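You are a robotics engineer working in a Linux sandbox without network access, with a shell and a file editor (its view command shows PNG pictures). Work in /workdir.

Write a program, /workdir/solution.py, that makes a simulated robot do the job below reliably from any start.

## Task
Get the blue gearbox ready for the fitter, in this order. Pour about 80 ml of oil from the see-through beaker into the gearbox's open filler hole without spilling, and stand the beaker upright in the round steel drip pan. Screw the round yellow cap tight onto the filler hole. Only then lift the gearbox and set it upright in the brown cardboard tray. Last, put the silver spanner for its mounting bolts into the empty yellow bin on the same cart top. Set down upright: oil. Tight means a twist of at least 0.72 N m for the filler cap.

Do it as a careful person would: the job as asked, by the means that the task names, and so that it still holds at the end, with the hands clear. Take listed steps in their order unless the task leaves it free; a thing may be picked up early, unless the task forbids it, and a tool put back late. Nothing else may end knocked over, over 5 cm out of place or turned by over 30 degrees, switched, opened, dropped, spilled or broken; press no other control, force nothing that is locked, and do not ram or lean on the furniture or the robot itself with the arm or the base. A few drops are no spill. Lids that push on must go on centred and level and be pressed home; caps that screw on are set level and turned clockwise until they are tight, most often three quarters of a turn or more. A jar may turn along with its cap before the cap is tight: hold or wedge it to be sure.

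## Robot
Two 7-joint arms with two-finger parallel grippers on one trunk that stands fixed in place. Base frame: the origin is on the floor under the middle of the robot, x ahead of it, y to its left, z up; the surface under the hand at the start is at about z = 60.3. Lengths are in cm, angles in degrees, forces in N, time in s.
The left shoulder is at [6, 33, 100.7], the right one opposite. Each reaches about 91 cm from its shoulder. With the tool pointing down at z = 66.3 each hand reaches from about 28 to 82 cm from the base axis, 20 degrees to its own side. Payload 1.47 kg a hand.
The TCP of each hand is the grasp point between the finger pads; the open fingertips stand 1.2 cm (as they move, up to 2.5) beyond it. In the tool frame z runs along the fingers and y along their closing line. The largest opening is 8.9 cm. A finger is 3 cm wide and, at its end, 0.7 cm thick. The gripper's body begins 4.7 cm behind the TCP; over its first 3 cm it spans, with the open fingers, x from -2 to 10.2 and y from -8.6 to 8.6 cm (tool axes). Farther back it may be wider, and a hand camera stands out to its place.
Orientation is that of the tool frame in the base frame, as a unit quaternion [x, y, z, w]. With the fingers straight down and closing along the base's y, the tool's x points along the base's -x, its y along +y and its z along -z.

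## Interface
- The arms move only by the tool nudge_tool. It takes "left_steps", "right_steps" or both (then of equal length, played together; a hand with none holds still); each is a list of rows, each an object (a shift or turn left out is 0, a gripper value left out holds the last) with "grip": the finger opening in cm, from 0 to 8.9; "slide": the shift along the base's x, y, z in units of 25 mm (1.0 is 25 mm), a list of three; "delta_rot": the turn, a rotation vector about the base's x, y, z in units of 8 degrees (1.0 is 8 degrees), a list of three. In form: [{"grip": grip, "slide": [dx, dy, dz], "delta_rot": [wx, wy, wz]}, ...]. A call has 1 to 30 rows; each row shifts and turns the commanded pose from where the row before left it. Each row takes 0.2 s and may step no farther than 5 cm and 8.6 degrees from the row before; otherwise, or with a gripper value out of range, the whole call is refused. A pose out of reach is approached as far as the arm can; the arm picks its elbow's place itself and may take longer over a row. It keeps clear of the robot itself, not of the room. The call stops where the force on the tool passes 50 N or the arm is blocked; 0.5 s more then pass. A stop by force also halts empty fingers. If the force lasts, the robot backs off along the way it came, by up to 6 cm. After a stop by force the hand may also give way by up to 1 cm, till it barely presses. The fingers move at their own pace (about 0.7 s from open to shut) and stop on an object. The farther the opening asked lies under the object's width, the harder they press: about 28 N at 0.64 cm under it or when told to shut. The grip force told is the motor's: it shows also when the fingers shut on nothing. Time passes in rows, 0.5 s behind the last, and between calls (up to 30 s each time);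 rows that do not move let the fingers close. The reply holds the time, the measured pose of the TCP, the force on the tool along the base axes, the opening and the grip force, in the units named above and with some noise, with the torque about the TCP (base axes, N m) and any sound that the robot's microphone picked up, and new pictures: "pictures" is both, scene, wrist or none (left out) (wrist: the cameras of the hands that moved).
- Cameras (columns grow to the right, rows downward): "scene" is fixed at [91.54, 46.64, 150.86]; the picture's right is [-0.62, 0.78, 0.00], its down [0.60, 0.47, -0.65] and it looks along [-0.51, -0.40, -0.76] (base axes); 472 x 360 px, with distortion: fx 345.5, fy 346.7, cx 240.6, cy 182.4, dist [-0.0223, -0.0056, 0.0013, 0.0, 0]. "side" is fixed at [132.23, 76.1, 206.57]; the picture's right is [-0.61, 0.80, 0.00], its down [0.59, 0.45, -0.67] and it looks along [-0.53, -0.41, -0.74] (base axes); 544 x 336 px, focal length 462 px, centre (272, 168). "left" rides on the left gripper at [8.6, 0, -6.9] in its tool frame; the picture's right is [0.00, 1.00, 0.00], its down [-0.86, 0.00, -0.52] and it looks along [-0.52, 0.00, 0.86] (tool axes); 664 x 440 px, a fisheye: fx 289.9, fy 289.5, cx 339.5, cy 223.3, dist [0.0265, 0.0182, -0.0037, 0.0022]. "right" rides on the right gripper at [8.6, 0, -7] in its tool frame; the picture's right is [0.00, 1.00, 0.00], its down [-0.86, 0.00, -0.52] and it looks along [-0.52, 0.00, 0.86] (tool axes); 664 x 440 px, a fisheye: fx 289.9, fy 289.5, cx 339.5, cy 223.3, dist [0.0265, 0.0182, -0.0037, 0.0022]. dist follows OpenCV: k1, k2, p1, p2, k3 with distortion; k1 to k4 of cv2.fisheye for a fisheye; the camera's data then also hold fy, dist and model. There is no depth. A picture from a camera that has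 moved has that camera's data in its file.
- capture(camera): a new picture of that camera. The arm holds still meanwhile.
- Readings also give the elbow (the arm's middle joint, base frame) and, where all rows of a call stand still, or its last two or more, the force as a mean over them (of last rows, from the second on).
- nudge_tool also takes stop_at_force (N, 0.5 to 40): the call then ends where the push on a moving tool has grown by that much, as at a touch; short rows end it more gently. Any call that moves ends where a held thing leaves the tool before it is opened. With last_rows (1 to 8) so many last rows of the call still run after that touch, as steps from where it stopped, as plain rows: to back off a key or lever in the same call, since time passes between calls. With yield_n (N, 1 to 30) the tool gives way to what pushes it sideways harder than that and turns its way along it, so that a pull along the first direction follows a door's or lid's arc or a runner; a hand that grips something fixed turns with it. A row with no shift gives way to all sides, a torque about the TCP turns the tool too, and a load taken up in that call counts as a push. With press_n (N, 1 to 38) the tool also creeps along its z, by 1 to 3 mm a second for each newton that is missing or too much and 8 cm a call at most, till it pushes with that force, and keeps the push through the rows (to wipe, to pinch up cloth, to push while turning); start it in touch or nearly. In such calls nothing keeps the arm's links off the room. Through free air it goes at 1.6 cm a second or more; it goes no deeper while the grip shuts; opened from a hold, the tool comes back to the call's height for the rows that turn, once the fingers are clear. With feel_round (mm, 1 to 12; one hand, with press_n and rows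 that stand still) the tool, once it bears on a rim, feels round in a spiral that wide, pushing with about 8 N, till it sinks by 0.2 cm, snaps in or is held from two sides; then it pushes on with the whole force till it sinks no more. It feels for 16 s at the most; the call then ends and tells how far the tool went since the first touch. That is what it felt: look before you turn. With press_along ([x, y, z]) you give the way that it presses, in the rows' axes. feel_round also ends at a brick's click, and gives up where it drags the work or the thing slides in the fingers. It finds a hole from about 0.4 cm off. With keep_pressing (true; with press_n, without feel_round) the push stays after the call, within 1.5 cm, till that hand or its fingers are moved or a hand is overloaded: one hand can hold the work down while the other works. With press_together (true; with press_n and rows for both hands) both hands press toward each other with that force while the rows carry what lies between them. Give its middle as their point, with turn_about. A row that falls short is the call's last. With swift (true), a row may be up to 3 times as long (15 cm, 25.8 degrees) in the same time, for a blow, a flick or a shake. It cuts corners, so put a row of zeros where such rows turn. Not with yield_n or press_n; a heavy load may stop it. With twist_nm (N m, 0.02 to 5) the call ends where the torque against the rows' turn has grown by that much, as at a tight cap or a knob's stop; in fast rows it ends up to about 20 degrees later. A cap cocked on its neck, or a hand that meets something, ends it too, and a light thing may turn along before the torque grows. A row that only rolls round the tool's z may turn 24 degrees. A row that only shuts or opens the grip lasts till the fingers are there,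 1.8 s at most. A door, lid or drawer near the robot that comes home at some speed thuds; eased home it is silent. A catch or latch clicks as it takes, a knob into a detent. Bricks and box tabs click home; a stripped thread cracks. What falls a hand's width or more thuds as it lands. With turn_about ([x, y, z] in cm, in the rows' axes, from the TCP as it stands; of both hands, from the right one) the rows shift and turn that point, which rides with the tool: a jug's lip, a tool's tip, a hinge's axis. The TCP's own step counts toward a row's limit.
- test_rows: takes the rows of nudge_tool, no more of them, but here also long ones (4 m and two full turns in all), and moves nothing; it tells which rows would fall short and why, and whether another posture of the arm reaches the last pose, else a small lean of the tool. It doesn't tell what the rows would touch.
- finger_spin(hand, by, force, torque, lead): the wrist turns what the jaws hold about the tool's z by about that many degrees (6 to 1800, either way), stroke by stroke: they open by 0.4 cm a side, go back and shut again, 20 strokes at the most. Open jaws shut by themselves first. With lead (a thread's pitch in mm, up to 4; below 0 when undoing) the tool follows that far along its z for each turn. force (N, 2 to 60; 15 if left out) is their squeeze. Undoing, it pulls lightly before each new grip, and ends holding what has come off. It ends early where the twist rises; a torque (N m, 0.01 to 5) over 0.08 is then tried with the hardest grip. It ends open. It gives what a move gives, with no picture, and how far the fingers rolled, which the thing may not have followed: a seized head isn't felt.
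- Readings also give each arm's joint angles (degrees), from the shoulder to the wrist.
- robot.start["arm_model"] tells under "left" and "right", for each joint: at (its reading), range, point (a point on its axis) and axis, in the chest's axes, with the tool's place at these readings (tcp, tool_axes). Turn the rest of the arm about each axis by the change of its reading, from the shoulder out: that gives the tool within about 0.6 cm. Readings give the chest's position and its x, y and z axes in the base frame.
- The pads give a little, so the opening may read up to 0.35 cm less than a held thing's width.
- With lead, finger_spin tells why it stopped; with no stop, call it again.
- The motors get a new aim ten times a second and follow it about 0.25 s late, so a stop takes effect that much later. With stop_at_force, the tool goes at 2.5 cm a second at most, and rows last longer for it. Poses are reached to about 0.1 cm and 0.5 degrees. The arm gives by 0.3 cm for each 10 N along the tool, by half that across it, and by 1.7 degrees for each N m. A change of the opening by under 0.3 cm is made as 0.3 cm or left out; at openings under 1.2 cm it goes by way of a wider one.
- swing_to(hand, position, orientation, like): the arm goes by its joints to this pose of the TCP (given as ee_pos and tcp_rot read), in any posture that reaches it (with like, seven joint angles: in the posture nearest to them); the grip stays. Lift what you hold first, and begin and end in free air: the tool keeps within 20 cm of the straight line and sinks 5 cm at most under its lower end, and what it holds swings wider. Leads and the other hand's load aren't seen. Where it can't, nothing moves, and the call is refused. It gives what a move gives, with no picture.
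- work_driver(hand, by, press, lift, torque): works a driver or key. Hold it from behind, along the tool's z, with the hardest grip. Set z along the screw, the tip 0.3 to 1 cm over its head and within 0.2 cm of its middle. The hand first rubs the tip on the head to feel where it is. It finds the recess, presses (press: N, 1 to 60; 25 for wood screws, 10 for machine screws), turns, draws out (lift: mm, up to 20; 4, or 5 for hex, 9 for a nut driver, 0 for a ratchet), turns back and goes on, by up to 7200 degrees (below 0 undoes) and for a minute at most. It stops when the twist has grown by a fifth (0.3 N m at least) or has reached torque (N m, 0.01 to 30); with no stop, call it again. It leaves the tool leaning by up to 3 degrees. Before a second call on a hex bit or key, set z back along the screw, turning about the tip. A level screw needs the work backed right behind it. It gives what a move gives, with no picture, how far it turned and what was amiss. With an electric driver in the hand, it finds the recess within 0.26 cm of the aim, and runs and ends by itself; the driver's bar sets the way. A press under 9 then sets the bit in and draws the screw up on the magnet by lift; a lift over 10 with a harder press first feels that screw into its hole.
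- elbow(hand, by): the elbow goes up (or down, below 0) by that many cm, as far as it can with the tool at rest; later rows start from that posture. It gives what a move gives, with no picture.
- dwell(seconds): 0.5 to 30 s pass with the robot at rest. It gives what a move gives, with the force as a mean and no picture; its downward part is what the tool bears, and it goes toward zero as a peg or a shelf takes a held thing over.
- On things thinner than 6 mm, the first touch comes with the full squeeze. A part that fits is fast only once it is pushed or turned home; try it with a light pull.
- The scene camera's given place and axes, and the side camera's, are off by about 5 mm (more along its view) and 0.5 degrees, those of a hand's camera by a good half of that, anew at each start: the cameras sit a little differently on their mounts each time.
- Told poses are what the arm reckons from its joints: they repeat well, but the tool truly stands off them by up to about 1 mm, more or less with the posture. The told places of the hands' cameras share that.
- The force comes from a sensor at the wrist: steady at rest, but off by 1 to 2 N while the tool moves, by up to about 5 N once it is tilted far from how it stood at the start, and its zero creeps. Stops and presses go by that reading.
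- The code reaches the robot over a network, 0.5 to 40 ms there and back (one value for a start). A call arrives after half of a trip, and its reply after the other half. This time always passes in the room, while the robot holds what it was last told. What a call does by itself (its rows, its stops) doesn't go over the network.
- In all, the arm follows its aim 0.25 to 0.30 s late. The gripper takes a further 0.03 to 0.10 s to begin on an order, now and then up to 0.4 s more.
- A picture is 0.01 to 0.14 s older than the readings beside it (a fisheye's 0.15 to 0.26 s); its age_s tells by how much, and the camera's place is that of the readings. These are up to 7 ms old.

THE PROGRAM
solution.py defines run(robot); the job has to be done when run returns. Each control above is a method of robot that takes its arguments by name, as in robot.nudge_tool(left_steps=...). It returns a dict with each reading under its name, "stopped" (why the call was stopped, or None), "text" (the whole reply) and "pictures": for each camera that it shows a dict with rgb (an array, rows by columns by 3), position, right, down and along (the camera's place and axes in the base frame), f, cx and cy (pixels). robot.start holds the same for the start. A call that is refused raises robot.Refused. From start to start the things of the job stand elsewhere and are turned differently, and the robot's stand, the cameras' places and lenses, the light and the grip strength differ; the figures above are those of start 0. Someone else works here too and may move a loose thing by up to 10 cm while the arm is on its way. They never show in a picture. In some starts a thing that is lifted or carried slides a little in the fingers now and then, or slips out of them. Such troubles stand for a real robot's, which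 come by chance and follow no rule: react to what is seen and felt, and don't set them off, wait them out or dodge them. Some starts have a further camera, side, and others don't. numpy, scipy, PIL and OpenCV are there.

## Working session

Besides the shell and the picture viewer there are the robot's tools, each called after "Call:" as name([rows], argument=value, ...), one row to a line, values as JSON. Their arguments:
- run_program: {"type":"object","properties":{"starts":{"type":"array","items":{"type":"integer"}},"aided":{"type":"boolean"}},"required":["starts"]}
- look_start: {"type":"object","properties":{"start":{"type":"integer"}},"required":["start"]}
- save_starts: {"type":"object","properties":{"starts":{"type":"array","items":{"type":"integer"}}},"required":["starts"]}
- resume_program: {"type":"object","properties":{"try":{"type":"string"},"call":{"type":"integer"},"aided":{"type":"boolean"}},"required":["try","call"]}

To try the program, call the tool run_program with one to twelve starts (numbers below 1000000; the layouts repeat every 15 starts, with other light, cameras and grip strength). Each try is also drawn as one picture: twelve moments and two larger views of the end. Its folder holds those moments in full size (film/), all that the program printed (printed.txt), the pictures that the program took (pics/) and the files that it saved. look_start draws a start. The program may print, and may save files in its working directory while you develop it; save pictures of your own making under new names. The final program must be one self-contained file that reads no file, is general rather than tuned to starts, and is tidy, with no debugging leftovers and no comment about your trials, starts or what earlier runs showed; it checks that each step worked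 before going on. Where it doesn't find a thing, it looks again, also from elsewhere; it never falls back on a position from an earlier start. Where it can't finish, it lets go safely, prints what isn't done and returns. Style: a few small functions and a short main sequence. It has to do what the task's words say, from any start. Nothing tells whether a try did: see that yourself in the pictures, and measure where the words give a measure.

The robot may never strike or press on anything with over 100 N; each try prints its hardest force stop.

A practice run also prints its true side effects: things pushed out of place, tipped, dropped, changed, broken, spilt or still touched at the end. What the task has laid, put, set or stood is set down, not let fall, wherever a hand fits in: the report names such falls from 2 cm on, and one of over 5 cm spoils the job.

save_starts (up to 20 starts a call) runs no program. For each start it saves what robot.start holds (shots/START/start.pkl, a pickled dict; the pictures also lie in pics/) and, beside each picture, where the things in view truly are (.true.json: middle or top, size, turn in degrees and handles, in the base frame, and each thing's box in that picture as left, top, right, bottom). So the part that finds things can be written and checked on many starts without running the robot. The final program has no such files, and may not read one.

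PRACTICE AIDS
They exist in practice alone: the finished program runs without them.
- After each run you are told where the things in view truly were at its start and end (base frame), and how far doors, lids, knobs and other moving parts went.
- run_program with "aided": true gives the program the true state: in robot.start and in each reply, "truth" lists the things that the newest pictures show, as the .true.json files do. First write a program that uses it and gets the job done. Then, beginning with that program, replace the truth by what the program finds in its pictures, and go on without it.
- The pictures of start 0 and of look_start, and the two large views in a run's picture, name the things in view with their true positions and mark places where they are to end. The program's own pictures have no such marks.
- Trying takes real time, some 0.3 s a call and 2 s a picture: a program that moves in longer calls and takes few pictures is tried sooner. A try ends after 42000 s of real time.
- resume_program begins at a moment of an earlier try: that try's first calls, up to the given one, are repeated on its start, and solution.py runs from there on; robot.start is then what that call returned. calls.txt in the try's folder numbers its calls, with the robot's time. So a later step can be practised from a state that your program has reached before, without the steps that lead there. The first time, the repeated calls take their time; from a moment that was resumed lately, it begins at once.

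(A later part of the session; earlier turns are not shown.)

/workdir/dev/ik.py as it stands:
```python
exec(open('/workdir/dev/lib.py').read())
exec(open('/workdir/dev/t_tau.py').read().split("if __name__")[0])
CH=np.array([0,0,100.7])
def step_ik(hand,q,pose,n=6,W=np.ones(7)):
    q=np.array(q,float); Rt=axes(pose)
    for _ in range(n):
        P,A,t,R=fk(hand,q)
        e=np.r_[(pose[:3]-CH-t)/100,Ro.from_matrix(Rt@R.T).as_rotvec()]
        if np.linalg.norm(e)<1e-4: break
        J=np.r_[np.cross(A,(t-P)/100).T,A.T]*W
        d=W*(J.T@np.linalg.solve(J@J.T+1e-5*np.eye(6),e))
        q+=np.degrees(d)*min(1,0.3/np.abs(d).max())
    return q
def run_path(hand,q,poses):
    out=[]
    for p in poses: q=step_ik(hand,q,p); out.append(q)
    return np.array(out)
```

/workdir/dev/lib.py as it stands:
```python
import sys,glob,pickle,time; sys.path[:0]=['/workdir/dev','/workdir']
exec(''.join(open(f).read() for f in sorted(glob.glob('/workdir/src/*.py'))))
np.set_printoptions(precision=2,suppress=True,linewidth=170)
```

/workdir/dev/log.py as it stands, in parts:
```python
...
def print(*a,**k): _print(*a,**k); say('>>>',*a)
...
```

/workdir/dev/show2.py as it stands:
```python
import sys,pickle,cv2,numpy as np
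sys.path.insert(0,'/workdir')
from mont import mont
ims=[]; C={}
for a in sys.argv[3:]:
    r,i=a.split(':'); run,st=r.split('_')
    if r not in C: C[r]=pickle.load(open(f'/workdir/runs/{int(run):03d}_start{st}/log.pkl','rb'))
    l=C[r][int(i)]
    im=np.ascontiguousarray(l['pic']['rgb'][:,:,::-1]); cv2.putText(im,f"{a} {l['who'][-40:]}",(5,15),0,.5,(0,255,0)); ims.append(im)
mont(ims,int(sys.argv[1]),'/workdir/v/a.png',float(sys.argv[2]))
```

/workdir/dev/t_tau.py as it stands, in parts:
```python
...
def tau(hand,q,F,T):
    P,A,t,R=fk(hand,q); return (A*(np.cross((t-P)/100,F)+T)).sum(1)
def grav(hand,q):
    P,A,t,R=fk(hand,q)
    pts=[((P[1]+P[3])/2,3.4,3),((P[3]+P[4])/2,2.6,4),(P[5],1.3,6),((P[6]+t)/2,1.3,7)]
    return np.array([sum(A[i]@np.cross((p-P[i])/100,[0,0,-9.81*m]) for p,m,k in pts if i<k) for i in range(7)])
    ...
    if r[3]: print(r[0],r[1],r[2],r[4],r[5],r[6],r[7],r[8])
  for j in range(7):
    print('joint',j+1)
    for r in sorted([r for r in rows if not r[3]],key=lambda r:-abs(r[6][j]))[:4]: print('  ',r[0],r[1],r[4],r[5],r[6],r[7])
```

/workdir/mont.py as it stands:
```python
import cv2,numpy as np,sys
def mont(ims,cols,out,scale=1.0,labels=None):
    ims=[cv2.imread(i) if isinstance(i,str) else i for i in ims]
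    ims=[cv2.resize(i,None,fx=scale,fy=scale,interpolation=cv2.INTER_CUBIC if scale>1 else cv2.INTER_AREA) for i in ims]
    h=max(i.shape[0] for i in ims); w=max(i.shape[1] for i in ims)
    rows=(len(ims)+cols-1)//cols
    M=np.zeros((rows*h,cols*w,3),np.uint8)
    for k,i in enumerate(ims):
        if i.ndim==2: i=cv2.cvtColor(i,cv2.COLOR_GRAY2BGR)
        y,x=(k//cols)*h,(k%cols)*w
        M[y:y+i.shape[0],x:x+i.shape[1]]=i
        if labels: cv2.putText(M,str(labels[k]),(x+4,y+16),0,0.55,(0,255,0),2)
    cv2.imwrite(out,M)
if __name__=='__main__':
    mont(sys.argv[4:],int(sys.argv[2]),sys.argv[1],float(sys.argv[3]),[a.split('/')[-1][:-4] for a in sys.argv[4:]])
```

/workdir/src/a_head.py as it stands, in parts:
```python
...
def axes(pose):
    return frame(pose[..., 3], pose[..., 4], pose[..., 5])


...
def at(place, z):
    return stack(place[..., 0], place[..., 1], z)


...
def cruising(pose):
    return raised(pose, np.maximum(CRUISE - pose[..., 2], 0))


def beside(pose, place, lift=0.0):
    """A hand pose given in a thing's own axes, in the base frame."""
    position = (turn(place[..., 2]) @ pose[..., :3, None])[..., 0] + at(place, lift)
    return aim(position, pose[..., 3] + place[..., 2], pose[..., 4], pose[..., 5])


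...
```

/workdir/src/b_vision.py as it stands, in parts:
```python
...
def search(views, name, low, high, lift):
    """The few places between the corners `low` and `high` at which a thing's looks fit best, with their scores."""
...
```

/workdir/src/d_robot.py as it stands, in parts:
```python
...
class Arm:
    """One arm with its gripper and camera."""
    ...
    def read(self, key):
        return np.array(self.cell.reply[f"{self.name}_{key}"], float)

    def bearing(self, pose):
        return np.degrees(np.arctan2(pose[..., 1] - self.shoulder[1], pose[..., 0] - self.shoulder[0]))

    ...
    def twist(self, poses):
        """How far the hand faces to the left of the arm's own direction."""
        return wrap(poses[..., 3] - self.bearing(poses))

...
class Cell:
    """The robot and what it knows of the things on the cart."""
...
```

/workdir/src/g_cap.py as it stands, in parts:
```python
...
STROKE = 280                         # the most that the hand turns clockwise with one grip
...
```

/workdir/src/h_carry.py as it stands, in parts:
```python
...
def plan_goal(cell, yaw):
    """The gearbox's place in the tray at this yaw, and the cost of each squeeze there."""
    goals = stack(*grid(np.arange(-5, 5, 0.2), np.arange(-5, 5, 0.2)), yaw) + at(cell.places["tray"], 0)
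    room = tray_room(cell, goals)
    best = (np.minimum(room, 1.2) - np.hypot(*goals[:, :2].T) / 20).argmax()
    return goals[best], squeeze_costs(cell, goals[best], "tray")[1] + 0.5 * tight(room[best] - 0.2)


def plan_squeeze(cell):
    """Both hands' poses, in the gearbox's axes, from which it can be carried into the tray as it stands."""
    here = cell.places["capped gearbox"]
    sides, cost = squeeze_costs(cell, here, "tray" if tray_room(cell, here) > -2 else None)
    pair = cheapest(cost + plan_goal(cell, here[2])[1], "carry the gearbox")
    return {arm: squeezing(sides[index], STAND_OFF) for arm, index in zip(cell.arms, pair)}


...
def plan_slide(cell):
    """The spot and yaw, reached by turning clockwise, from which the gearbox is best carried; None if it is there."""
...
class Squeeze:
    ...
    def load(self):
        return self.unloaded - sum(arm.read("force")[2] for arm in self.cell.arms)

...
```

```bash
cd /workdir && OMP_NUM_THREADS=1 python3 dev/t_plan.py carry
```

```text
0 1.3 [6.6, 2.8, 5.3] [  30.   -6. -124.] [67.  2. 85.] [  37.   -8. -275.] None goal [  69.   -0. -275.] 1.2 [  6. -89.   7.  36.] [-173.   92.    6.   40.]
1 1.2 [6.7, 3.5, 6.0] [ 45.  -5. 175.] [73. -2. 76.] [45. -5. 87.] None goal [74. -5. 87.] 1.0 [  9. -84.   3.  32.] [172.  79.   6.  37.]
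2 1.4 [7.7, 4.3, 6.8] [ 36. -12. -82.] [ 76. -10.  84.] [ 48.  -7. -96.] None goal [ 74.  -7. -96.] 1.2 [-149.  -65.    8.   34.] [ 3. 87.  4. 31.]
3 0.5 [2.8, 5.3] [36.  3. -1.] [ 65.   3. 180.] None goal [62.  0. -1.] 1.2 [ 88. -93.  12.  40.] [-89.  90.  13.  40.]
4 1.6 [6.7, 2.8, 5.3] [ 27.  -6. -18.] [ 73.  -8. -90.] [ 41.  -7. -90.] None goal [ 71.  -5. -90.] 1.3 [-179.  -89.    4.   34.] [ 0. 90.  6. 37.]
5 1.1 [8.6, 3.9, 6.4] [50. -4. 80.] [76.  2. 66.] [  50.    4. -103.] None goal [  75.    4. -103.] 1.0 [-149.  -72.    8.   35.] [ 3. 80.  4. 30.]
6 1.0 [11.7, 7.8, 10.3] [ 49.  -7. 165.] [ 81.   1. 179.] [ 52. -10.  10.] None goal [79. -1. 10.] 0.9 [112. -58.   6.  30.] [-116.   74.    3.   33.]
7 1.4 [8.6, 4.3, 6.8] [  35.   -4. -170.] [ 77. -12. 103.] [  44.   -6. -448.] None goal [  75.  -11. -448.] 1.0 [-167.  -75.    3.   36.] [-9. 83.  4. 37.]
8 1.7 [7.4, 4.3, 6.8] [ 40. -20. -47.] [ 78.  -8. -90.] [ 44. -18. -90.] None goal [ 76.  -5. -90.] 1.3 [-167.  -77.    3.   28.] [-9. 81.  4. 37.]
9 0.8 [7.7, 3.0, 5.5] [  46.   -4. -177.] [ 67. -15. -87.] [  46.    4. -256.] None goal [  69.  -16. -256.] 1.0 [ -3. -79.   5.  36.] [163.  87.   8.  31.]
10 1.2 [10.1, 6.7, 9.2] [ 38. -11.  56.] [  74.  -22. -176.] [45. -5.  4.] None goal [ 72. -25.   4.] 1.3 [112. -64.   1.  38.] [-98.  86.   5.  35.]
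11 1.6 [6.3, 3.0, 5.5] [ 36. -16.   2.] [ 72.  -9. -99.] [ 39. -15. -99.] None goal [ 70.  -7. -99.] 1.2 [-170.  -89.    4.   31.] [ 9. 90.  6. 38.]
12 1.5 [12.5, 7.7, 10.2] [ 42. -22. 179.] [ 82. -13. -90.] [  54.  -11. -101.] None goal [  80.  -11. -101.] 0.9 [-140.  -61.    2.   27.] [-6. 73.  3. 31.]
13 1.5 [7.9, 3.7, 6.2] [  34.   -4. -112.] [77.  6.  0.] [  42.   -6. -360.] None goal [  74.    4. -360.] 1.3 [ 97. -83.   5.  35.] [-98.  82.   4.  39.]
14 2.4 [7.9, 6.4, 3.6, 6.1] [  36.   -9. -127.] [76.  2. 93.] [  44.  -11. -447.] [  44.  -11. -447.] None goal [  74.    4. -447.] 1.2 [-176.  -83.    5.   31.] [-9. 84.  3. 37.]
```

```bash
cd /workdir && cat > dev/t_swivel.py <<'E'
exec(open('/workdir/dev/ik.py').read())
import os
T=pickle.load(open('/workdir/dev/truths.pkl','rb'))
class R: start={'chest position':[0,0,100.7]}
Arm.grip=lambda s,w:None
np.set_printoptions(precision=0)
if not os.path.exists('/workdir/dev/carry.pkl'):
  D={}
  for n,t in T.items():
    c=Cell(R); c.places={k:np.array(v) for k,v in t.items()}; c.places['bin'][2]+=90
    c.places['beaker']=c.places['pan']; c.places['capped gearbox']=c.places.pop('gearbox'); del c.places['cap']
    for i in range(3):
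        r=plan_slide(c)
        if r is None: break
        c.places['capped gearbox']=at(r,max(r[2],c.places['capped gearbox'][2]-STROKE))
    h=c.places['capped gearbox']; g=plan_goal(c,h[2])[0]
    D[n]=(h,g,{a.name:p for a,p in plan_squeeze(c).items()})
  pickle.dump(D,open('/workdir/dev/carry.pkl','wb'))
D=pickle.load(open('/workdir/dev/carry.pkl','rb'))
c=Cell(R)
for n,(h,g,G) in D.items():
    tc={k:beside(p,g) for k,p in G.items()}
    for a in c.arms:
        p=G[a.name]; u=tc[a.name][:2]-tc['right' if a.side>0 else 'left'][:2]; u/=np.linalg.norm(u)
        p0=cruising(beside(p,h)); s=f'{n} {a.name[0]} {tc[a.name][[0,1,3]]}'
        for sw in (-20,0,20,40):
            like=[-a.side*a.bearing(p0)-25-sw*.6,20,sw,125,90,30,a.side*a.twist(p0)*1.3]
            q=step_ik(a.name,like,p0,60)
            path=np.concatenate([np.linspace(p0,beside(p,h),8),np.linspace(beside(p,h),beside(p,h,7.5),4),np.linspace(beside(p,h,7.5),beside(p,g,7.5),14),np.linspace(beside(p,g,7.5),beside(p,g,.4),4)])
            Q=run_path(a.name,q,path)
            tq=np.array([abs(tau(a.name,x,np.r_[22*u,-14],np.zeros(3))+grav(a.name,x)) for x in Q[8:]]).max(0)
            s+=f' | q3 {q[2]:.0f} q6 {Q[:,5].min():.0f} {tq[1:4]}'
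        print(s)
E
OMP_NUM_THREADS=1 python3 dev/t_swivel.py
```

```text
0 l [ 69.   6. -89.] | q3 -8 q6 32 [44.  8. 22.] | q3 9 q6 31 [43. 13. 21.] | q3 25 q6 26 [42. 17. 19.] | q3 43 q6 19 [40. 20. 18.]
0 r [69. -6. 92.] | q3 -13 q6 47 [44. 11. 21.] | q3 4 q6 42 [43. 15. 20.] | q3 21 q6 34 [41. 19. 18.] | q3 38 q6 24 [39. 22. 16.]
1 l [ 74.   1. 276.] | q3 -9 q6 36 [46. 10. 23.] | q3 8 q6 32 [46. 15. 22.] | q3 25 q6 25 [45. 19. 20.] | q3 42 q6 15 [44. 23. 18.]
1 r [ 73. -11. 439.] | q3 -10 q6 39 [44. 11. 22.] | q3 7 q6 36 [43. 15. 21.] | q3 24 q6 29 [42. 19. 19.] | q3 41 q6 20 [41. 22. 17.]
2 l [ 71.  -2. 295.] | q3 -7 q6 18 [47.  7. 26.] | q3 10 q6 16 [47. 12. 25.] | q3 27 q6 13 [45. 17. 23.] | q3 44 q6 5 [44. 22. 21.]
2 r [ 73. -13.  87.] | q3 -11 q6 47 [42. 12. 20.] | q3 6 q6 39 [41. 16. 18.] | q3 22 q6 31 [40. 20. 16.] | q3 39 q6 22 [39. 23. 14.]
3 l [ 62.   6. 267.] | q3 -11 q6 43 [41. 10. 20.] | q3 5 q6 40 [39. 15. 19.] | q3 22 q6 32 [37. 20. 17.] | q3 39 q6 23 [35. 23. 15.]
3 r [ 62.  -6. 450.] | q3 -9 q6 36 [41.  9. 21.] | q3 7 q6 36 [40. 14. 19.] | q3 24 q6 30 [38. 19. 18.] | q3 41 q6 22 [35. 22. 16.]
4 l [ 71.   1. 271.] | q3 -9 q6 37 [46.  9. 23.] | q3 8 q6 33 [45. 14. 22.] | q3 25 q6 26 [44. 18. 20.] | q3 42 q6 17 [43. 21. 18.]
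4 r [ 71. -12.  90.] | q3 -12 q6 47 [43. 11. 21.] | q3 5 q6 40 [42. 15. 19.] | q3 22 q6 32 [41. 19. 17.] | q3 39 q6 23 [39. 22. 15.]
5 l [ 73.  10. 288.] | q3 -9 q6 35 [44. 11. 22.] | q3 8 q6 32 [43. 15. 21.] | q3 25 q6 26 [42. 19. 19.] | q3 42 q6 18 [40. 22. 17.]
5 r [74. -2. 80.] | q3 -9 q6 36 [46. 11. 23.] | q3 8 q6 30 [45. 16. 22.] | q3 25 q6 22 [44. 20. 20.] | q3 41 q6 11 [43. 25. 18.]
6 l [ 76.   5. 302.] | q3 -8 q6 12 [47.  6. 25.] | q3 8 q6 8 [47. 12. 24.] | q3 24 q6 4 [46. 16. 23.] | q3 36 q6 1 [45. 19. 22.]
6 r [ 77.  -7. 434.] | q3 -10 q6 42 [45. 13. 22.] | q3 7 q6 36 [45. 17. 21.] | q3 24 q6 28 [44. 21. 19.] | q3 41 q6 18 [43. 23. 17.]
7 l [ 73.  -5. -75.] | q3 -7 q6 26 [48.  9. 26.] | q3 10 q6 25 [48. 13. 24.] | q3 27 q6 20 [47. 18. 23.] | q3 44 q6 12 [46. 22. 21.]
7 r [  74.  -17. -277.] | q3 -10 q6 42 [43. 11. 20.] | q3 6 q6 38 [42. 15. 19.] | q3 23 q6 30 [41. 19. 17.] | q3 40 q6 21 [40. 22. 15.]
8 l [ 75.   1. 283.] | q3 -8 q6 20 [47.  7. 25.] | q3 9 q6 16 [47. 12. 24.] | q3 27 q6 10 [46. 17. 22.] | q3 46 q6 2 [45. 22. 21.]
8 r [ 75. -11.  81.] | q3 -13 q6 50 [44. 13. 21.] | q3 4 q6 42 [43. 17. 19.] | q3 21 q6 34 [42. 21. 17.] | q3 38 q6 25 [41. 24. 15.]
9 l [ 68. -10. -79.] | q3 -9 q6 37 [48. 11. 25.] | q3 7 q6 30 [47. 15. 24.] | q3 24 q6 23 [46. 19. 22.] | q3 41 q6 17 [45. 22. 21.]
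9 r [ 69. -22.  87.] | q3 -9 q6 40 [40. 11. 18.] | q3 7 q6 34 [39. 15. 17.] | q3 24 q6 25 [38. 19. 16.] | q3 41 q6 15 [36. 24. 14.]
10 l [ 69. -19. 296.] | q3 -6 q6 16 [52.  7. 28.] | q3 11 q6 10 [51. 13. 27.] | q3 27 q6 -2 [51. 21. 26.] | q3 45 q6 -47 [44. 27. 21.]
10 r [ 71. -31. 446.] | q3 -11 q6 45 [39. 11. 17.] | q3 6 q6 38 [39. 15. 15.] | q3 23 q6 30 [38. 18. 14.] | q3 40 q6 20 [36. 21. 12.]
11 l [ 70.  -1. 271.] | q3 -8 q6 30 [46.  8. 24.] | q3 9 q6 27 [46. 13. 23.] | q3 26 q6 20 [45. 17. 21.] | q3 43 q6 11 [43. 21. 19.]
11 r [ 70. -13.  90.] | q3 -14 q6 51 [42. 12. 20.] | q3 3 q6 43 [41. 16. 18.] | q3 20 q6 35 [39. 20. 16.] | q3 37 q6 26 [38. 23. 14.]
12 l [ 77.  -5. 299.] | q3 -8 q6 16 [50.  7. 27.] | q3 9 q6 11 [50. 13. 26.] | q3 27 q6 6 [49. 18. 25.] | q3 51 q6 -5 [49. 22. 24.]
12 r [ 78. -17.  73.] | q3 -10 q6 43 [44. 13. 21.] | q3 7 q6 36 [43. 17. 19.] | q3 23 q6 27 [42. 20. 17.] | q3 40 q6 17 [41. 23. 15.]
13 l [ 73.  10. -83.] | q3 -8 q6 32 [45.  9. 22.] | q3 9 q6 30 [44. 14. 21.] | q3 26 q6 25 [43. 18. 19.] | q3 43 q6 17 [41. 21. 17.]
13 r [73. -2. 82.] | q3 -10 q6 41 [46. 11. 23.] | q3 6 q6 38 [45. 15. 22.] | q3 23 q6 31 [44. 19. 20.] | q3 40 q6 22 [43. 22. 18.]
14 l [ 73.  10. -83.] | q3 -8 q6 30 [45.  9. 22.] | q3 9 q6 27 [44. 13. 21.] | q3 26 q6 20 [43. 18. 19.] | q3 43 q6 12 [41. 21. 17.]
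14 r [  73.   -2. -276.] | q3 -12 q6 47 [46. 12. 23.] | q3 5 q6 40 [45. 16. 21.] | q3 22 q6 32 [44. 20. 19.] | q3 39 q6 23 [43. 23. 17.]
```

```bash
cd /workdir && python3 - <<'E'
s=open('dev/t_tau.py').read()
s=s.replace("pts=[((P[1]+P[3])/2,3.4,3),((P[3]+P[4])/2,2.6,4),(P[5],1.3,6),((P[6]+t)/2,1.3,7)]",
"z=R[:,2]; w=t-24.7*z\n    pts=[(P[1]+(P[2]-P[1])*.43,1.87,2),(P[3]+(P[1]-P[3])*.08,1.64,3),(P[3]+(P[4]-P[3])*.34,1.73,4),(P[3]+(P[4]-P[3])*.77,1.32,5),(P[5]+(w-P[5])*.85+3.3*z,1.33,6),(t-11*z,1.1,7)]")
s=s.replace("for j in range(7):","for j in (1,2,3):").replace("-abs(r[6][j]))[:4]","-abs(r[7][j]))[:12 if j==1 else 4]")
open('dev/t_tau.py','w').write(s)
E
python3 dev/t_tau.py; sed -n 270,284p runs/018_start10/log.txt | cut -c1-320
```

```text
max ok [19.3 17.1 19.3 20.1  4.8  9.7  0.8] [19.3 49.1 28.7 28.9  5.2  9.8  0.8]
015_start1 left True [ 63.4  -0.6  74.8 -78.3  42.6  -0.3] [  1.5  33.  -16.8] [-18.9  16.  -17.6  14.4  -3.4  -6.4  -0.2] [-18.9  47.  -14.1  26.7  -3.4  -5.8  -0.2] [  35.   48.  -14.   94.   83.   43. -118.]
015_start1 right False [63.4 -9.4 74.8 76.3 43.3 -0.4] [ -1.  -32.   -4.5] [-17.6   7.4 -17.2   8.6  -2.6  -6.4  -0.3] [-17.6  35.9 -12.3  19.9  -2.8  -5.9  -0.3] [  32.   44.  -22.  103.   87.   50. -128.]
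015_start10 left True [ 59.  -16.4  73.9 -62.7  42.1  -2.3] [-10.7  29.6  -9.3] [-9.8 14.9 -5.4 17.1 -0.8 -2.3  0.1] [-9.8 47.4  0.1 29.4 -0.3 -1.3  0.1] [ 57.  56. -18.  84.  96.  24. -97.]
015_start10 right False [ 60.7 -25.2  74.8  84.8  43.1  -0.8] [  8.7 -29.4 -12.3] [-16.6   6.9 -16.8   2.2  -2.   -8.4  -0.2] [-16.6  33.8 -10.8  12.9  -2.4  -8.2  -0.2] [  19.   43.  -30.  106.   75.   67. -141.]
017_start2 left False [ 74.1  -5.7  74.  -67.5  42.9  -0.9] [-13.4  29.1  -8.7] [-13.8  14.4  -7.6  15.1  -4.   -0.9  -0.6] [-13.8  50.4  -1.4  28.4  -4.    0.3  -0.6] [ 38.  70. -25.  60.  84.  44. -93.]
017_start2 right True [ 75.8 -15.   74.2  88.   41.9   0.6] [ 13.7 -28.5 -13.4] [-22.4   7.5 -16.3   4.6  -4.7  -6.5   0.3] [-22.4  44.5 -14.8  19.2  -5.3  -5.7   0.3] [   8.   70.  -10.   52.   57.   67. -111.]
018_start10 left True [ 68.6 -21.   71.  -63.1  41.6  -2. ] [-9.8 22.  -9.6] [-8.  14.8 -1.1 12.7 -1.5  2.1  0.1] [-8.  52.4  4.6 25.9 -1.2  3.8  0.1] [ 49.  85. -29.  39.  79.  34. -66.]
018_start10 right False [ 71.  -27.1  75.6  86.7  45.2  -0.6] [  8.7 -21.7 -11.9] [-14.9   6.  -12.8   2.9  -2.7  -6.2  -0. ] [-14.9  40.1  -8.6  16.   -3.4  -5.9  -0. ] [   5.   58.  -20.   73.   67.   74. -129.]
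018_start10 left True [ 68.6 -21.6  74.2 -63.4  43.2  -2.4] [-3.2 23.3 -8.1] [-12.9  10.5  -8.5   4.5   0.5   2.2   0.6] [-12.9  47.9 -14.2  18.1   0.9   4.4   0.6] [ 27.  79.  27.  49.   4.  18. -42.]
018_start10 right False [ 68.4 -29.5  74.8  62.8  43.4  -0.1] [  1.9 -23.4 -12.9] [-15.    7.7 -15.2   4.1  -1.4  -6.6   0.2] [-15.   37.7 -12.8  16.2  -1.6  -6.1   0.2] [   2.   44.  -11.   99.   75.   49. -126.]
018_start5 left False [ 72.4   8.1  74.6 -60.3  43.2  -0.3] [-6.2 24.6 -5. ] [-14.8   8.2 -11.7  10.1  -1.7  -4.2   0.1] [-14.8  40.3  -5.8  22.6  -1.7  -3.4   0.1] [  31.   54.  -22.   86.   90.   41. -110.]
018_start5 right True [73.6 -0.5 74.6 75.4 43.1  0.5] [  6.2 -22.3 -17.3] [-17.5  14.2 -13.8  10.4  -2.9  -4.6   0.3] [-17.5  50.1 -11.6  24.7  -3.   -3.7   0.3] [  24.   63.   -9.   66.   69.   45. -103.]
018_start6 left True [ 67.4   0.5  74.3 -56.7  42.2   0.1] [ -4.6  26.  -18.1] [-14.5  17.6 -12.4  15.9  -0.6  -5.2   0.2] [-14.5  49.1  -9.7  28.3  -0.1  -4.4   0.2] [  33.   49.   -8.   92.   92.   23. -110.]
018_start6 right False [68.3 -8.3 74.8 74.5 43.5  0.8] [  3.5 -25.8  -4.1] [-17.2   4.6 -16.    4.6  -1.4  -5.5   0.4] [-17.2  36.5 -13.6  17.4  -1.5  -5.    0.4] [  21.   49.  -10.   90.   77.   46. -118.]
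joint 2
   018_start2 left [ 71.1  -4.4  68.4 -62.9  42.9  -0.2] [-11.5  22.6  -9.1] [-10.5  14.1  -7.2  13.5  -1.5  -2.4  -0.1] [-10.5  49.1  -3.4  26.4  -1.1  -1.5  -0.1]
   018_start12 left [ 77.2  -6.8  70.9 -61.5  43.4  -0.3] [-6.6 24.6 -6.8] [-14.8  11.4  -6.3  11.9  -2.1  -1.4   0. ] [-14.8  48.9  -1.4  25.8  -1.9  -0.    0. ]
   018_start0 left [ 68.5   4.8  68.7 -87.1  42.8  -0.6] [  0.3  25.3 -16.1] [-15.7  14.7 -12.9  11.8  -4.3  -4.7  -0.2] [-15.7  48.8  -7.9  24.1  -4.7  -4.2  -0.2]
   018_start12 left [ 77.4  -6.7  73.5 -61.6  43.6  -0.1] [-8.3 23.8 -6.9] [-13.4  11.4  -6.   12.   -2.3  -0.9  -0. ] [-13.4  48.8  -0.6  25.8  -2.2   0.4  -0. ]
   018_start2 left [ 71.1  -4.5  71.1 -62.8  43.    0. ] [-12.4  22.4  -9.5] [-9.9 14.  -6.9 13.7 -1.7 -2.1 -0.2] [-9.9 48.6 -2.9 26.8 -1.4 -1.1 -0.2]
   017_start2 left [ 74.2  -5.6  74.3 -67.6  42.9  -0.2] [-14.8  22.6  -7.6] [-9.4 12.6 -4.8 12.9 -3.2 -0.  -0.4] [-9.4 48.5  1.5 26.3 -3.1  1.1 -0.4]
   018_start0 left [ 68.4   5.   71.  -87.1  42.8  -0.6] [ -0.3  25.9 -15.9] [-15.9  14.6 -13.   12.   -4.6  -4.5  -0.2] [-15.9  48.4  -7.8  24.4  -5.   -3.9  -0.2]
   018_start12 left [ 77.3  -6.7  68.4 -61.4  43.4  -0.5] [-7.1 24.3 -5.6] [-14.4  10.8  -5.4  11.3  -1.9  -1.1   0.1] [-14.4  48.4  -1.1  25.2  -1.7   0.3   0.1]
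   018_start2 left [ 71.2  -4.5  73.5 -63.   43.   -0.1] [-12.1  22.4  -9.8] [-9.9 13.8 -7.  13.8 -1.9 -1.8 -0.2] [-9.9 48.2 -2.8 27.  -1.6 -0.8 -0.2]
   018_start12 left [ 77.2  -7.   74.4 -61.6  43.5  -0.2] [-8.9 25.3 -6.3] [-14.2  10.8  -6.5  12.   -2.3  -1.   -0. ] [-14.2  48.2  -1.1  25.9  -2.1   0.3  -0. ]
   018_start0 left [ 68.6   4.8  73.6 -87.1  43.   -0.6] [ -0.2  25.3 -16.5] [-15.4  14.7 -12.7  12.   -4.8  -4.3  -0.2] [-15.4  48.2  -7.3  24.6  -5.2  -3.8  -0.2]
   018_start0 left [ 68.7   4.9  74.3 -87.1  43.   -0.6] [ -0.1  25.8 -16.2] [-15.8  14.5 -12.9  12.   -4.8  -4.3  -0.3] [-15.8  48.   -7.6  24.8  -5.2  -3.7  -0.3]
joint 3
   018_start7 right [ 63.8 -13.5  74.4  84.9  43.4   0.7] [  5.1 -23.9 -14.6] [-14.9  -2.2 -18.1  -2.5  -1.5  -3.9   0.1] [-14.9 -29.3 -28.7   7.2  -1.3  -3.1   0.1]
   018_start12 right [ 68.  -15.9  74.6  72.2  43.6   0.4] [  6.1 -22.4 -14.9] [-15.1  -3.4 -17.9  -2.2  -0.6  -4.7   0.2] [-15.1 -31.6 -27.6   8.   -0.2  -3.8   0.2]
   018_start7 right [ 74.1 -15.1  74.5  84.7  43.1   0.6] [  8.  -24.9 -14.8] [-18.6  -4.9 -17.6  -4.2  -3.4  -3.9   0.3] [-18.6 -38.7 -27.2   7.4  -3.7  -2.9   0.3]
   018_start7 right [ 53.6 -12.   74.6  85.   43.6   0.7] [  3.3 -24.5 -14.8] [-12.3   0.7 -16.8  -0.9  -0.2  -4.5  -0. ] [-12.3 -19.6 -26.7   6.9   0.3  -3.9  -0. ]
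joint 4
   015_start10 left [ 39.   -7.7  74.3 -62.3  42.1  -1. ] [ -8.7  31.8 -11. ] [-6.8 14.  -4.6 20.1 -0.3 -8.   0.3] [-6.8 35.2 -1.2 28.9  0.1 -7.7  0.3]
   015_start10 left [ 49.  -12.2  74.2 -62.6  42.3  -1.2] [-10.7  29.6  -9.3] [-7.5 13.8 -4.7 18.1 -0.4 -5.3  0.1] [-7.5 40.8 -0.3 28.7  0.1 -4.8  0.1]
   017_start2 left [ 64.4  -6.3  74.4 -67.2  42.9   0.1] [-13.4  29.1  -8.7] [-11.   13.9  -7.5  16.4  -3.   -3.1  -0.6] [-11.   45.3  -1.2  28.5  -2.7  -2.3  -0.6]
   017_start2 left [ 54.4  -6.7  74.5 -67.1  42.9   0.2] [-10.7  29.3  -8.7] [-9.4 13.1 -7.4 16.8 -1.9 -5.1 -0.5] [-9.4 40.2 -2.5 27.7 -1.6 -4.6 -0.5]
  REFINE capped gearbox trial/pack_gearbox/carry_gearbox/__init__/approach/in_place/refine v74 z67 err [ 0.22  0.01 -0.49] share 0.37
#308 t532 r1 trial/pack_gearbox/carry_gearbox/__init__/approach  | L1 [68.3 -20.2 67.2 -64.6 44.6 -0.0] F[-0.7 0.3 0.5] T[0.01 -0.04 0.03] w8.87 g0.0 q[26 88 30 45 4 13 -50] | R1 [68.3 -31.3 67.2 64.2 44.6 0.1] F[-0.6 -0.5 0.0] T[0.01 -0.05 -0.01] w8.87 g0.1 q[-1 56 -10 92 80 51 -134]
   NOTE None | stops so far: 1
#309 t534 r2 trial/pack_gearbox/carry_gearbox/__init__  | L4 [68.6 -21.0 67.2 -64.6 45.3 -0.1] F[-0.7 0.4 0.7] T[0.02 -0.04 0.02] w8.87 g0.2 q[28 92 31 38 4 16 -50] | R4 [68.7 -30.4 67.2 64.7 45.1 0.1] F[-0.6 -0.6 0.1] T[0.01 -0.07 -0.01] w8.87 g0.1 q[-1 56 -10 91 80 51 -134]
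   NOTE None | stops so far: 1
#310 t534 r2 trial/pack_gearbox/carry_gearbox/__init__/press  | L10 [68.9 -21.6 67.2 -64.3 45.2 -0.2] F[-6.5 14.2 3.6] T[-0.07 -0.03 0.04] w8.91 g0.9 q[32 98 30 24 3 22 -49] | R10 [68.7 -30.2 67.1 63.9 44.6 -0.1] F[0.8 -9.0 -0.7] T[0.03 -0.03 -0.19] w8.91 g0.4 q[-1 56 -9 91 80 49 -134]
   NOTE None | stops so far: 1
#311 t535 r2 trial/pack_gearbox/carry_gearbox/haul/move  | L9 [68.9 -21.6 67.2 -64.2 45.4 -0.2] F[-8.1 19.2 4.2] T[-0.06 -0.01 0.02] w8.91 g1.0 q[33 99 30 23 3 22 -49] | R9 [68.7 -30.2 67.1 63.5 44.4 -0.1] F[3.0 -13.0 -2.9] T[0.06 0.04 -0.2] w8.91 g0.7 q[0 56 -9 92 80 49 -134]
   NOTE None | stops so far: 1
#312 t538 r5 trial/pack_gearbox/carry_gearbox/move  | L9 [68.7 -21.4 72.9 -63.9 43.7 -1.8] F[-3.2 23.3 -8.1] T[-0.24 0.67 0.09] w8.91 g0.8 q[26 81 28 49 4 17 -44] | R9 [68.4 -29.8 73.9 62.4 43.3 -0.1] F[1.9 -23.4 -12.9] T[-0.21 -0.03 -0.35] w8.97 g1.0 q[2 45 -11 98 76 48 -128]
   NOTE None | stops so far: 1
#313 t539 r3 trial/pack_gearbox/carry_gearbox/haul/move  | L2 [68.6 -21.6 74.2 -63.4 43.2 -2.4] F[-0.7 -0.2 2.1] T[0.14 -0.01 0.03] w8.87 g0.2 q[27 79 27 49 4 18 -42] | R2 [68.4 -29.5 74.8 62.8 43.4 -0.1] F[-0.9 -0.1 0.1] T[0.0 -0.09 -0.04] w8.87 g0.1 q[2 44 -11 99 75 49 -126]
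   NOTE stopped in row 2 (left hand): the arm was blocked (hand on something outside); the commanded pose is now the measured one | stops so far: 2 stopped in row 2 (left hand): the arm was blocked (hand on something outside); the commanded pose is now the measured one
#314 t540 r5 trial/pack_gearbox/carry_gearbox/release  | L4 [67.9 -20.0 73.8 -63.3 43.0 -2.0] F[-0.9 0.5 0.1] T[-0.05 -0.08 0.02] w8.87 g0.0 q[24 76 28 58 4 14 -44] | R4 [67.7 -31.1 74.7 62.6 43.3 0.0] F[-0.5 -0.4 0.1] T[-0.01 -0.04 0.0] w8.87 g0.1 q[0 44 -11 100 75 50 -128]
   NOTE None | stops so far: 2
```

```bash
cd /workdir && python3 dev/show2.py 2 1.0 18_5:52 18_5:53 18_12:58 18_12:59 && python3 - <<'E'
import pickle
for st in (5,12):
    L=pickle.load(open(f'/workdir/runs/018_start{st}/log.pkl','rb'))
    print([(i,l['who'][-30:]) for i,l in enumerate(L) if 'carry' in l['who']])
E
```

```text
[(46, 'arry_gearbox/__init__/approach'), (47, 'arry_gearbox/__init__/approach'), (48, 'arry_gearbox/__init__/approach'), (49, 'arry_gearbox/__init__/approach'), (50, 'arry_gearbox/__init__/approach'), (51, 'arry_gearbox/__init__/approach'), (52, 'arry_gearbox/__init__/approach'), (53, 'arry_gearbox/__init__/approach'), (58, 'arry_gearbox/__init__/approach'), (59, 'arry_gearbox/__init__/approach'), (60, 'arry_gearbox/__init__/approach'), (61, 'arry_gearbox/__init__/approach'), (62, 'arry_gearbox/__init__/approach'), (63, 'arry_gearbox/__init__/approach'), (64, 'arry_gearbox/__init__/approach'), (65, 'arry_gearbox/__init__/approach'), (66, 'ial/pack_gearbox/carry_gearbox'), (67, 'ial/pack_gearbox/carry_gearbox')]
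[(49, 'arry_gearbox/__init__/approach'), (50, 'arry_gearbox/__init__/approach'), (51, 'arry_gearbox/__init__/approach'), (52, 'arry_gearbox/__init__/approach'), (53, 'arry_gearbox/__init__/approach'), (54, 'arry_gearbox/__init__/approach'), (55, 'arry_gearbox/__init__/approach'), (56, 'arry_gearbox/__init__/approach'), (57, 'ial/pack_gearbox/carry_gearbox'), (58, 'ial/pack_gearbox/carry_gearbox')]
```

View /workdir/v/a.png

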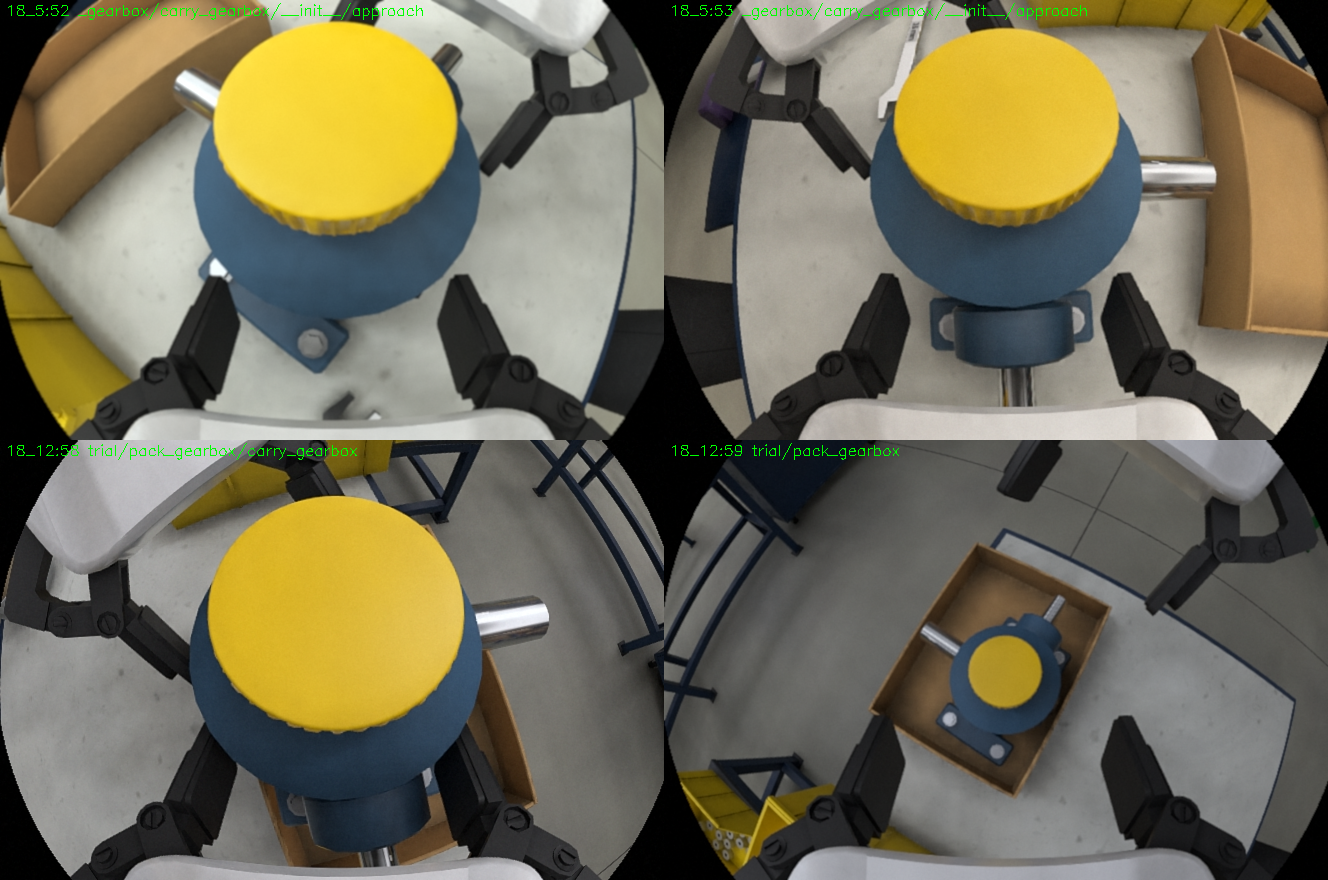

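```bash
cd /workdir && cat > dev/t_err.py <<'E'
exec(open('/workdir/dev/ik.py').read())
import re
np.set_printoptions(precision=1)
pat=re.compile(r'([LR])\d+ \[([^\]]*)\] F\[([^\]]*)\] T\[([^\]]*)\] w\S+ g\S+ q\[([^\]]*)\]')
rows=[]
for f in sorted(glob.glob('/workdir/runs/01[578]_*/log.txt')):
    L=open(f).read().split('\n'); ref={}; last={}; prev={}
    for i,l in enumerate(L):
        m=pat.findall(l)
        if not m or not l.startswith('#'): continue
        loaded=re.search(r'/move |/press ',l)
        bl=re.search(r'\((\w+) hand\): the arm was blocked',L[i+1])
        for h,p,F,T,q in m:
            hand={'L':'left','R':'right'}[h]; p,F,T,q=(np.array(x.split(),float) for x in (p,F,T,q))
            if not loaded: ref[hand]=p; continue
            e=np.degrees(Ro.from_matrix(axes(p)@axes(ref[hand]).T).magnitude())
            if bl: F,T=prev[hand]
            prev[hand]=F,T
            rows.append((e,f.split('/')[3],hand,'BLOCK' if bl and bl.group(1)==hand else 'other' if bl else '',p,F,T,(tau(hand,q,F,T)+grav(hand,q))[1],l.split()[0]))
            if bl: ref[hand]=p
rows.sort(key=lambda r:-r[0])
for r in rows[:45]+[r for r in rows[45:] if r[3]]: print('%.1f'%r[0],*r[1:7],'%.1f'%r[7],r[8])
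E
python3 dev/t_err.py
```

```text
4.2 017_start2 right BLOCK [ 75.8 -15.   74.2  88.   41.9   0.6] [ 13.7 -28.5 -13.4] [-0.2  0.4  0. ] 44.5 #148
3.9 015_start10 left BLOCK [ 59.  -16.4  73.9 -62.7  42.1  -2.3] [-10.7  29.6  -9.3] [-0.2  0.5 -0.4] 47.4 #397
3.7 018_start5 right BLOCK [73.6 -0.5 74.6 75.4 43.1  0.5] [  6.2 -22.3 -17.3] [-0.4  0.1 -0.3] 50.1 #235
3.6 018_start5 right  [65.4 -0.5 74.4 75.6 43.   0.5] [  6.2 -22.3 -17.3] [-0.4  0.1 -0.3] 44.9 #234
3.5 018_start2 right  [ 72.8 -13.8  71.3  82.6  42.9   0.5] [ 12.6 -21.2 -12. ] [-0.3  0.5 -0.6] 41.7 #238
3.5 018_start6 left BLOCK [ 67.4   0.5  74.3 -56.7  42.2   0.1] [ -4.6  26.  -18.1] [0.1 0.3 0. ] 49.1 #234
3.5 018_start10 left BLOCK [ 68.6 -21.   71.  -63.1  41.6  -2. ] [-9.8 22.  -9.6] [-0.2  0.6 -0.4] 52.4 #270
3.4 018_start2 right  [ 73.1 -13.7  74.5  82.7  42.9   0.5] [ 12.6 -22.1 -11.7] [-0.3  0.4 -0.7] 41.8 #232
3.4 018_start2 right  [ 72.9 -13.8  73.6  82.7  42.9   0.5] [ 12.3 -22.4 -11.8] [-0.2  0.4 -0.6] 41.5 #237
3.4 017_start2 right  [ 76.  -14.9  74.4  90.5  43.2   1.1] [ 15.3 -22.2 -14.2] [-0.3  0.5 -0.5] 45.0 #95
3.4 015_start10 left  [ 39.   -7.7  74.3 -62.3  42.1  -1. ] [ -8.7  31.8 -11. ] [-0.2  0.6 -0.2] 35.2 #395
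3.4 018_start5 right  [48.7  0.1 74.4 75.9 43.1  0.8] [  4.3 -23.  -16.6] [-0.3  0.3 -0.3] 35.6 #232
3.3 018_start5 right  [57.2 -0.2 74.5 75.7 43.3  0.6] [  4.1 -21.8 -16.2] [-0.4  0.2 -0.3] 40.0 #233
3.3 018_start10 left BLOCK [ 68.6 -21.6  74.2 -63.4  43.2  -2.4] [-3.2 23.3 -8.1] [-0.2  0.7  0.1] 47.9 #313
3.3 018_start2 right  [ 72.8 -13.8  68.6  82.8  42.9   0.4] [ 11.9 -21.8 -12.5] [-0.3  0.4 -0.6] 42.2 #239
3.3 015_start1 left  [ 44.3  -0.2  74.4 -78.   42.1  -1. ] [  0.9  33.5 -16.3] [ 0.2  0.3 -0.2] 36.6 #262
3.3 015_start10 left  [ 38.8  -7.6  68.3 -62.4  42.5  -1.6] [-9.3 30.8 -6.6] [-0.4  0.8 -0.2] 36.1 #394
3.3 018_start6 left  [ 58.2  -3.   74.2 -57.1  42.2   0. ] [ -4.6  26.  -18.1] [0.1 0.3 0. ] 45.5 #233
3.2 015_start1 left  [ 44.1  -0.   68.3 -78.3  42.2  -1.4] [  0.3  32.4 -12.7] [ 0.   0.5 -0.3] 37.8 #261
3.2 018_start2 right  [ 64.5 -13.4  74.6  82.8  43.    0.4] [ 10.1 -21.5 -11.9] [-0.3  0.4 -0.5] 37.4 #231
3.2 018_start5 right  [48.7  0.  68.4 76.1 43.2  1. ] [  3.  -21.7 -13.3] [-0.3  0.4 -0.3] 36.1 #231
3.2 015_start10 left  [ 49.  -12.2  74.2 -62.6  42.3  -1.2] [-10.7  29.6  -9.3] [-0.2  0.5 -0.4] 40.8 #396
3.2 018_start6 left  [ 49.2  -5.9  74.2 -57.3  42.2  -0. ] [ -4.   24.2 -16. ] [-0.1  0.5  0.1] 40.5 #232
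3.2 015_start1 left  [ 53.9  -0.1  74.4 -78.   42.1  -0.6] [  1.5  33.  -16.8] [ 0.2  0.1 -0.3] 41.6 #263
3.1 018_start12 right  [ 78.  -15.8  74.6  72.1  43.3   0.1] [  8.8 -23.3 -15.6] [-0.4  0.2 -0.4] -41.8 #251
3.1 017_start2 right  [ 66.  -15.5  74.6  88.7  42.8   0.7] [ 13.7 -28.5 -13.4] [-0.2  0.4  0. ] 38.5 #145
3.1 018_start12 right  [ 78.2 -15.6  68.7  72.2  43.3  -0. ] [  7.6 -21.9 -16.6] [-0.5  0.2 -0.4] -42.7 #258
3.1 018_start12 right  [ 78.1 -15.6  71.1  72.2  43.3   0.1] [  7.3 -22.6 -14.9] [-0.3  0.2 -0.4] -41.4 #257
3.0 017_start2 right  [ 66.2 -15.5  74.5  90.8  43.3   0.8] [ 11.3 -21.8 -14.8] [-0.2  0.4 -0.2] 40.3 #92
3.0 018_start12 right  [ 78.2 -15.6  73.7  72.2  43.4   0.2] [  8.  -22.  -14.5] [-0.3  0.2 -0.4] -41.3 #256
2.9 018_start10 right  [ 68.4 -29.8  73.9  62.4  43.3  -0.1] [  1.9 -23.4 -12.9] [-0.2 -0.  -0.3] 38.0 #312
2.9 017_start2 right  [ 76.  -15.1  74.5  89.8  43.7   1.5] [ 11.1 -16.1 -13.8] [-0.3  0.4 -0.5] 45.7 #42
2.9 018_start2 right  [ 56.  -13.   74.7  83.1  43.3   0.6] [  8.6 -20.8 -11.3] [-0.3  0.5 -0.4] 32.2 #230
2.9 018_start2 right  [ 47.2 -12.6  68.9  83.3  42.9   0.3] [  7.5 -22.1 -13.3] [-0.3  0.2 -0.3] 30.0 #228
2.9 018_start12 right  [ 68.  -15.9  74.6  72.2  43.6   0.4] [  6.1 -22.4 -14.9] [-0.3  0.2 -0.2] -31.6 #250
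2.9 017_start2 right  [ 56.3 -15.6  74.9  90.9  43.5   0.9] [ 10.  -22.4 -14.1] [-0.3  0.4 -0.2] 33.7 #98
2.8 018_start12 right  [ 78.4 -15.7  67.8  72.2  43.8  -0.2] [  5.2 -22.7  -9.4] [-0.3  0.1 -0.5] -38.6 #259
2.8 018_start2 right  [ 47.4 -12.6  74.7  83.3  43.3   0.7] [  7.8 -23.  -11.4] [-0.2  0.5 -0.2] 27.4 #229
2.8 017_start2 right  [ 66.1 -15.6  74.6  89.9  43.6   1.2] [  8.3 -16.3 -13.8] [-0.2  0.3 -0.4] 40.0 #39
2.7 018_start12 right  [ 58.  -16.   74.6  72.3  43.7   0.3] [  4.8 -22.4 -15.4] [-0.3  0.2 -0.1] -21.5 #249
2.7 018_start2 right  [ 73.1 -13.6  68.2  83.1  43.5  -0.6] [  8.2 -21.7   0.6] [-0.1  0.3 -0.4] 34.4 #240
2.7 018_start7 right  [ 74.2 -16.1  73.7  84.6  43.2   0.6] [  8.5 -23.8 -14.9] [-0.3  0.2 -0.3] -38.8 #254
2.7 018_start7 right  [ 74.3 -16.1  71.2  84.6  43.2   0.6] [  8.1 -24.  -14.4] [-0.2  0.2 -0.3] -38.4 #255
2.7 018_start7 right  [ 74.3 -16.   68.7  84.6  43.2   0.6] [  7.9 -23.4 -14.5] [-0.2  0.2 -0.3] -38.5 #256
2.7 018_start7 right  [ 74.1 -15.1  74.5  84.7  43.1   0.6] [  8.  -24.9 -14.8] [-0.2  0.2 -0.2] -38.7 #249
2.7 015_start10 right other [ 60.7 -25.2  74.8  84.8  43.1  -0.8] [  8.7 -29.4 -12.3] [-0.2 -0.2  0.1] 33.8 #397
2.6 015_start1 left BLOCK [ 63.4  -0.6  74.8 -78.3  42.6  -0.3] [  1.5  33.  -16.8] [ 0.2  0.1 -0.3] 47.0 #264
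2.6 018_start10 right other [ 68.4 -29.5  74.8  62.8  43.4  -0.1] [  1.9 -23.4 -12.9] [-0.2 -0.  -0.3] 37.7 #313
2.5 017_start2 left other [ 74.1  -5.7  74.  -67.5  42.9  -0.9] [-13.4  29.1  -8.7] [ 0.1 -0.1 -0.8] 50.4 #148
2.5 018_start6 right other [68.3 -8.3 74.8 74.5 43.5  0.8] [  3.5 -25.8  -4.1] [ 0.1  0.3 -0.2] 36.5 #234
2.3 018_start5 left other [ 72.4   8.1  74.6 -60.3  43.2  -0.3] [-6.2 24.6 -5. ] [-0.2  0.2 -0.1] 40.3 #235
2.0 015_start1 right other [63.4 -9.4 74.8 76.3 43.3 -0.4] [ -1.  -32.   -4.5] [ 0.  -0.   0.4] 35.9 #264
0.5 018_start10 right other [ 71.  -27.1  75.6  86.7  45.2  -0.6] [  8.7 -21.7 -11.9] [-0.2 -0.1 -0.1] 40.1 #270
```

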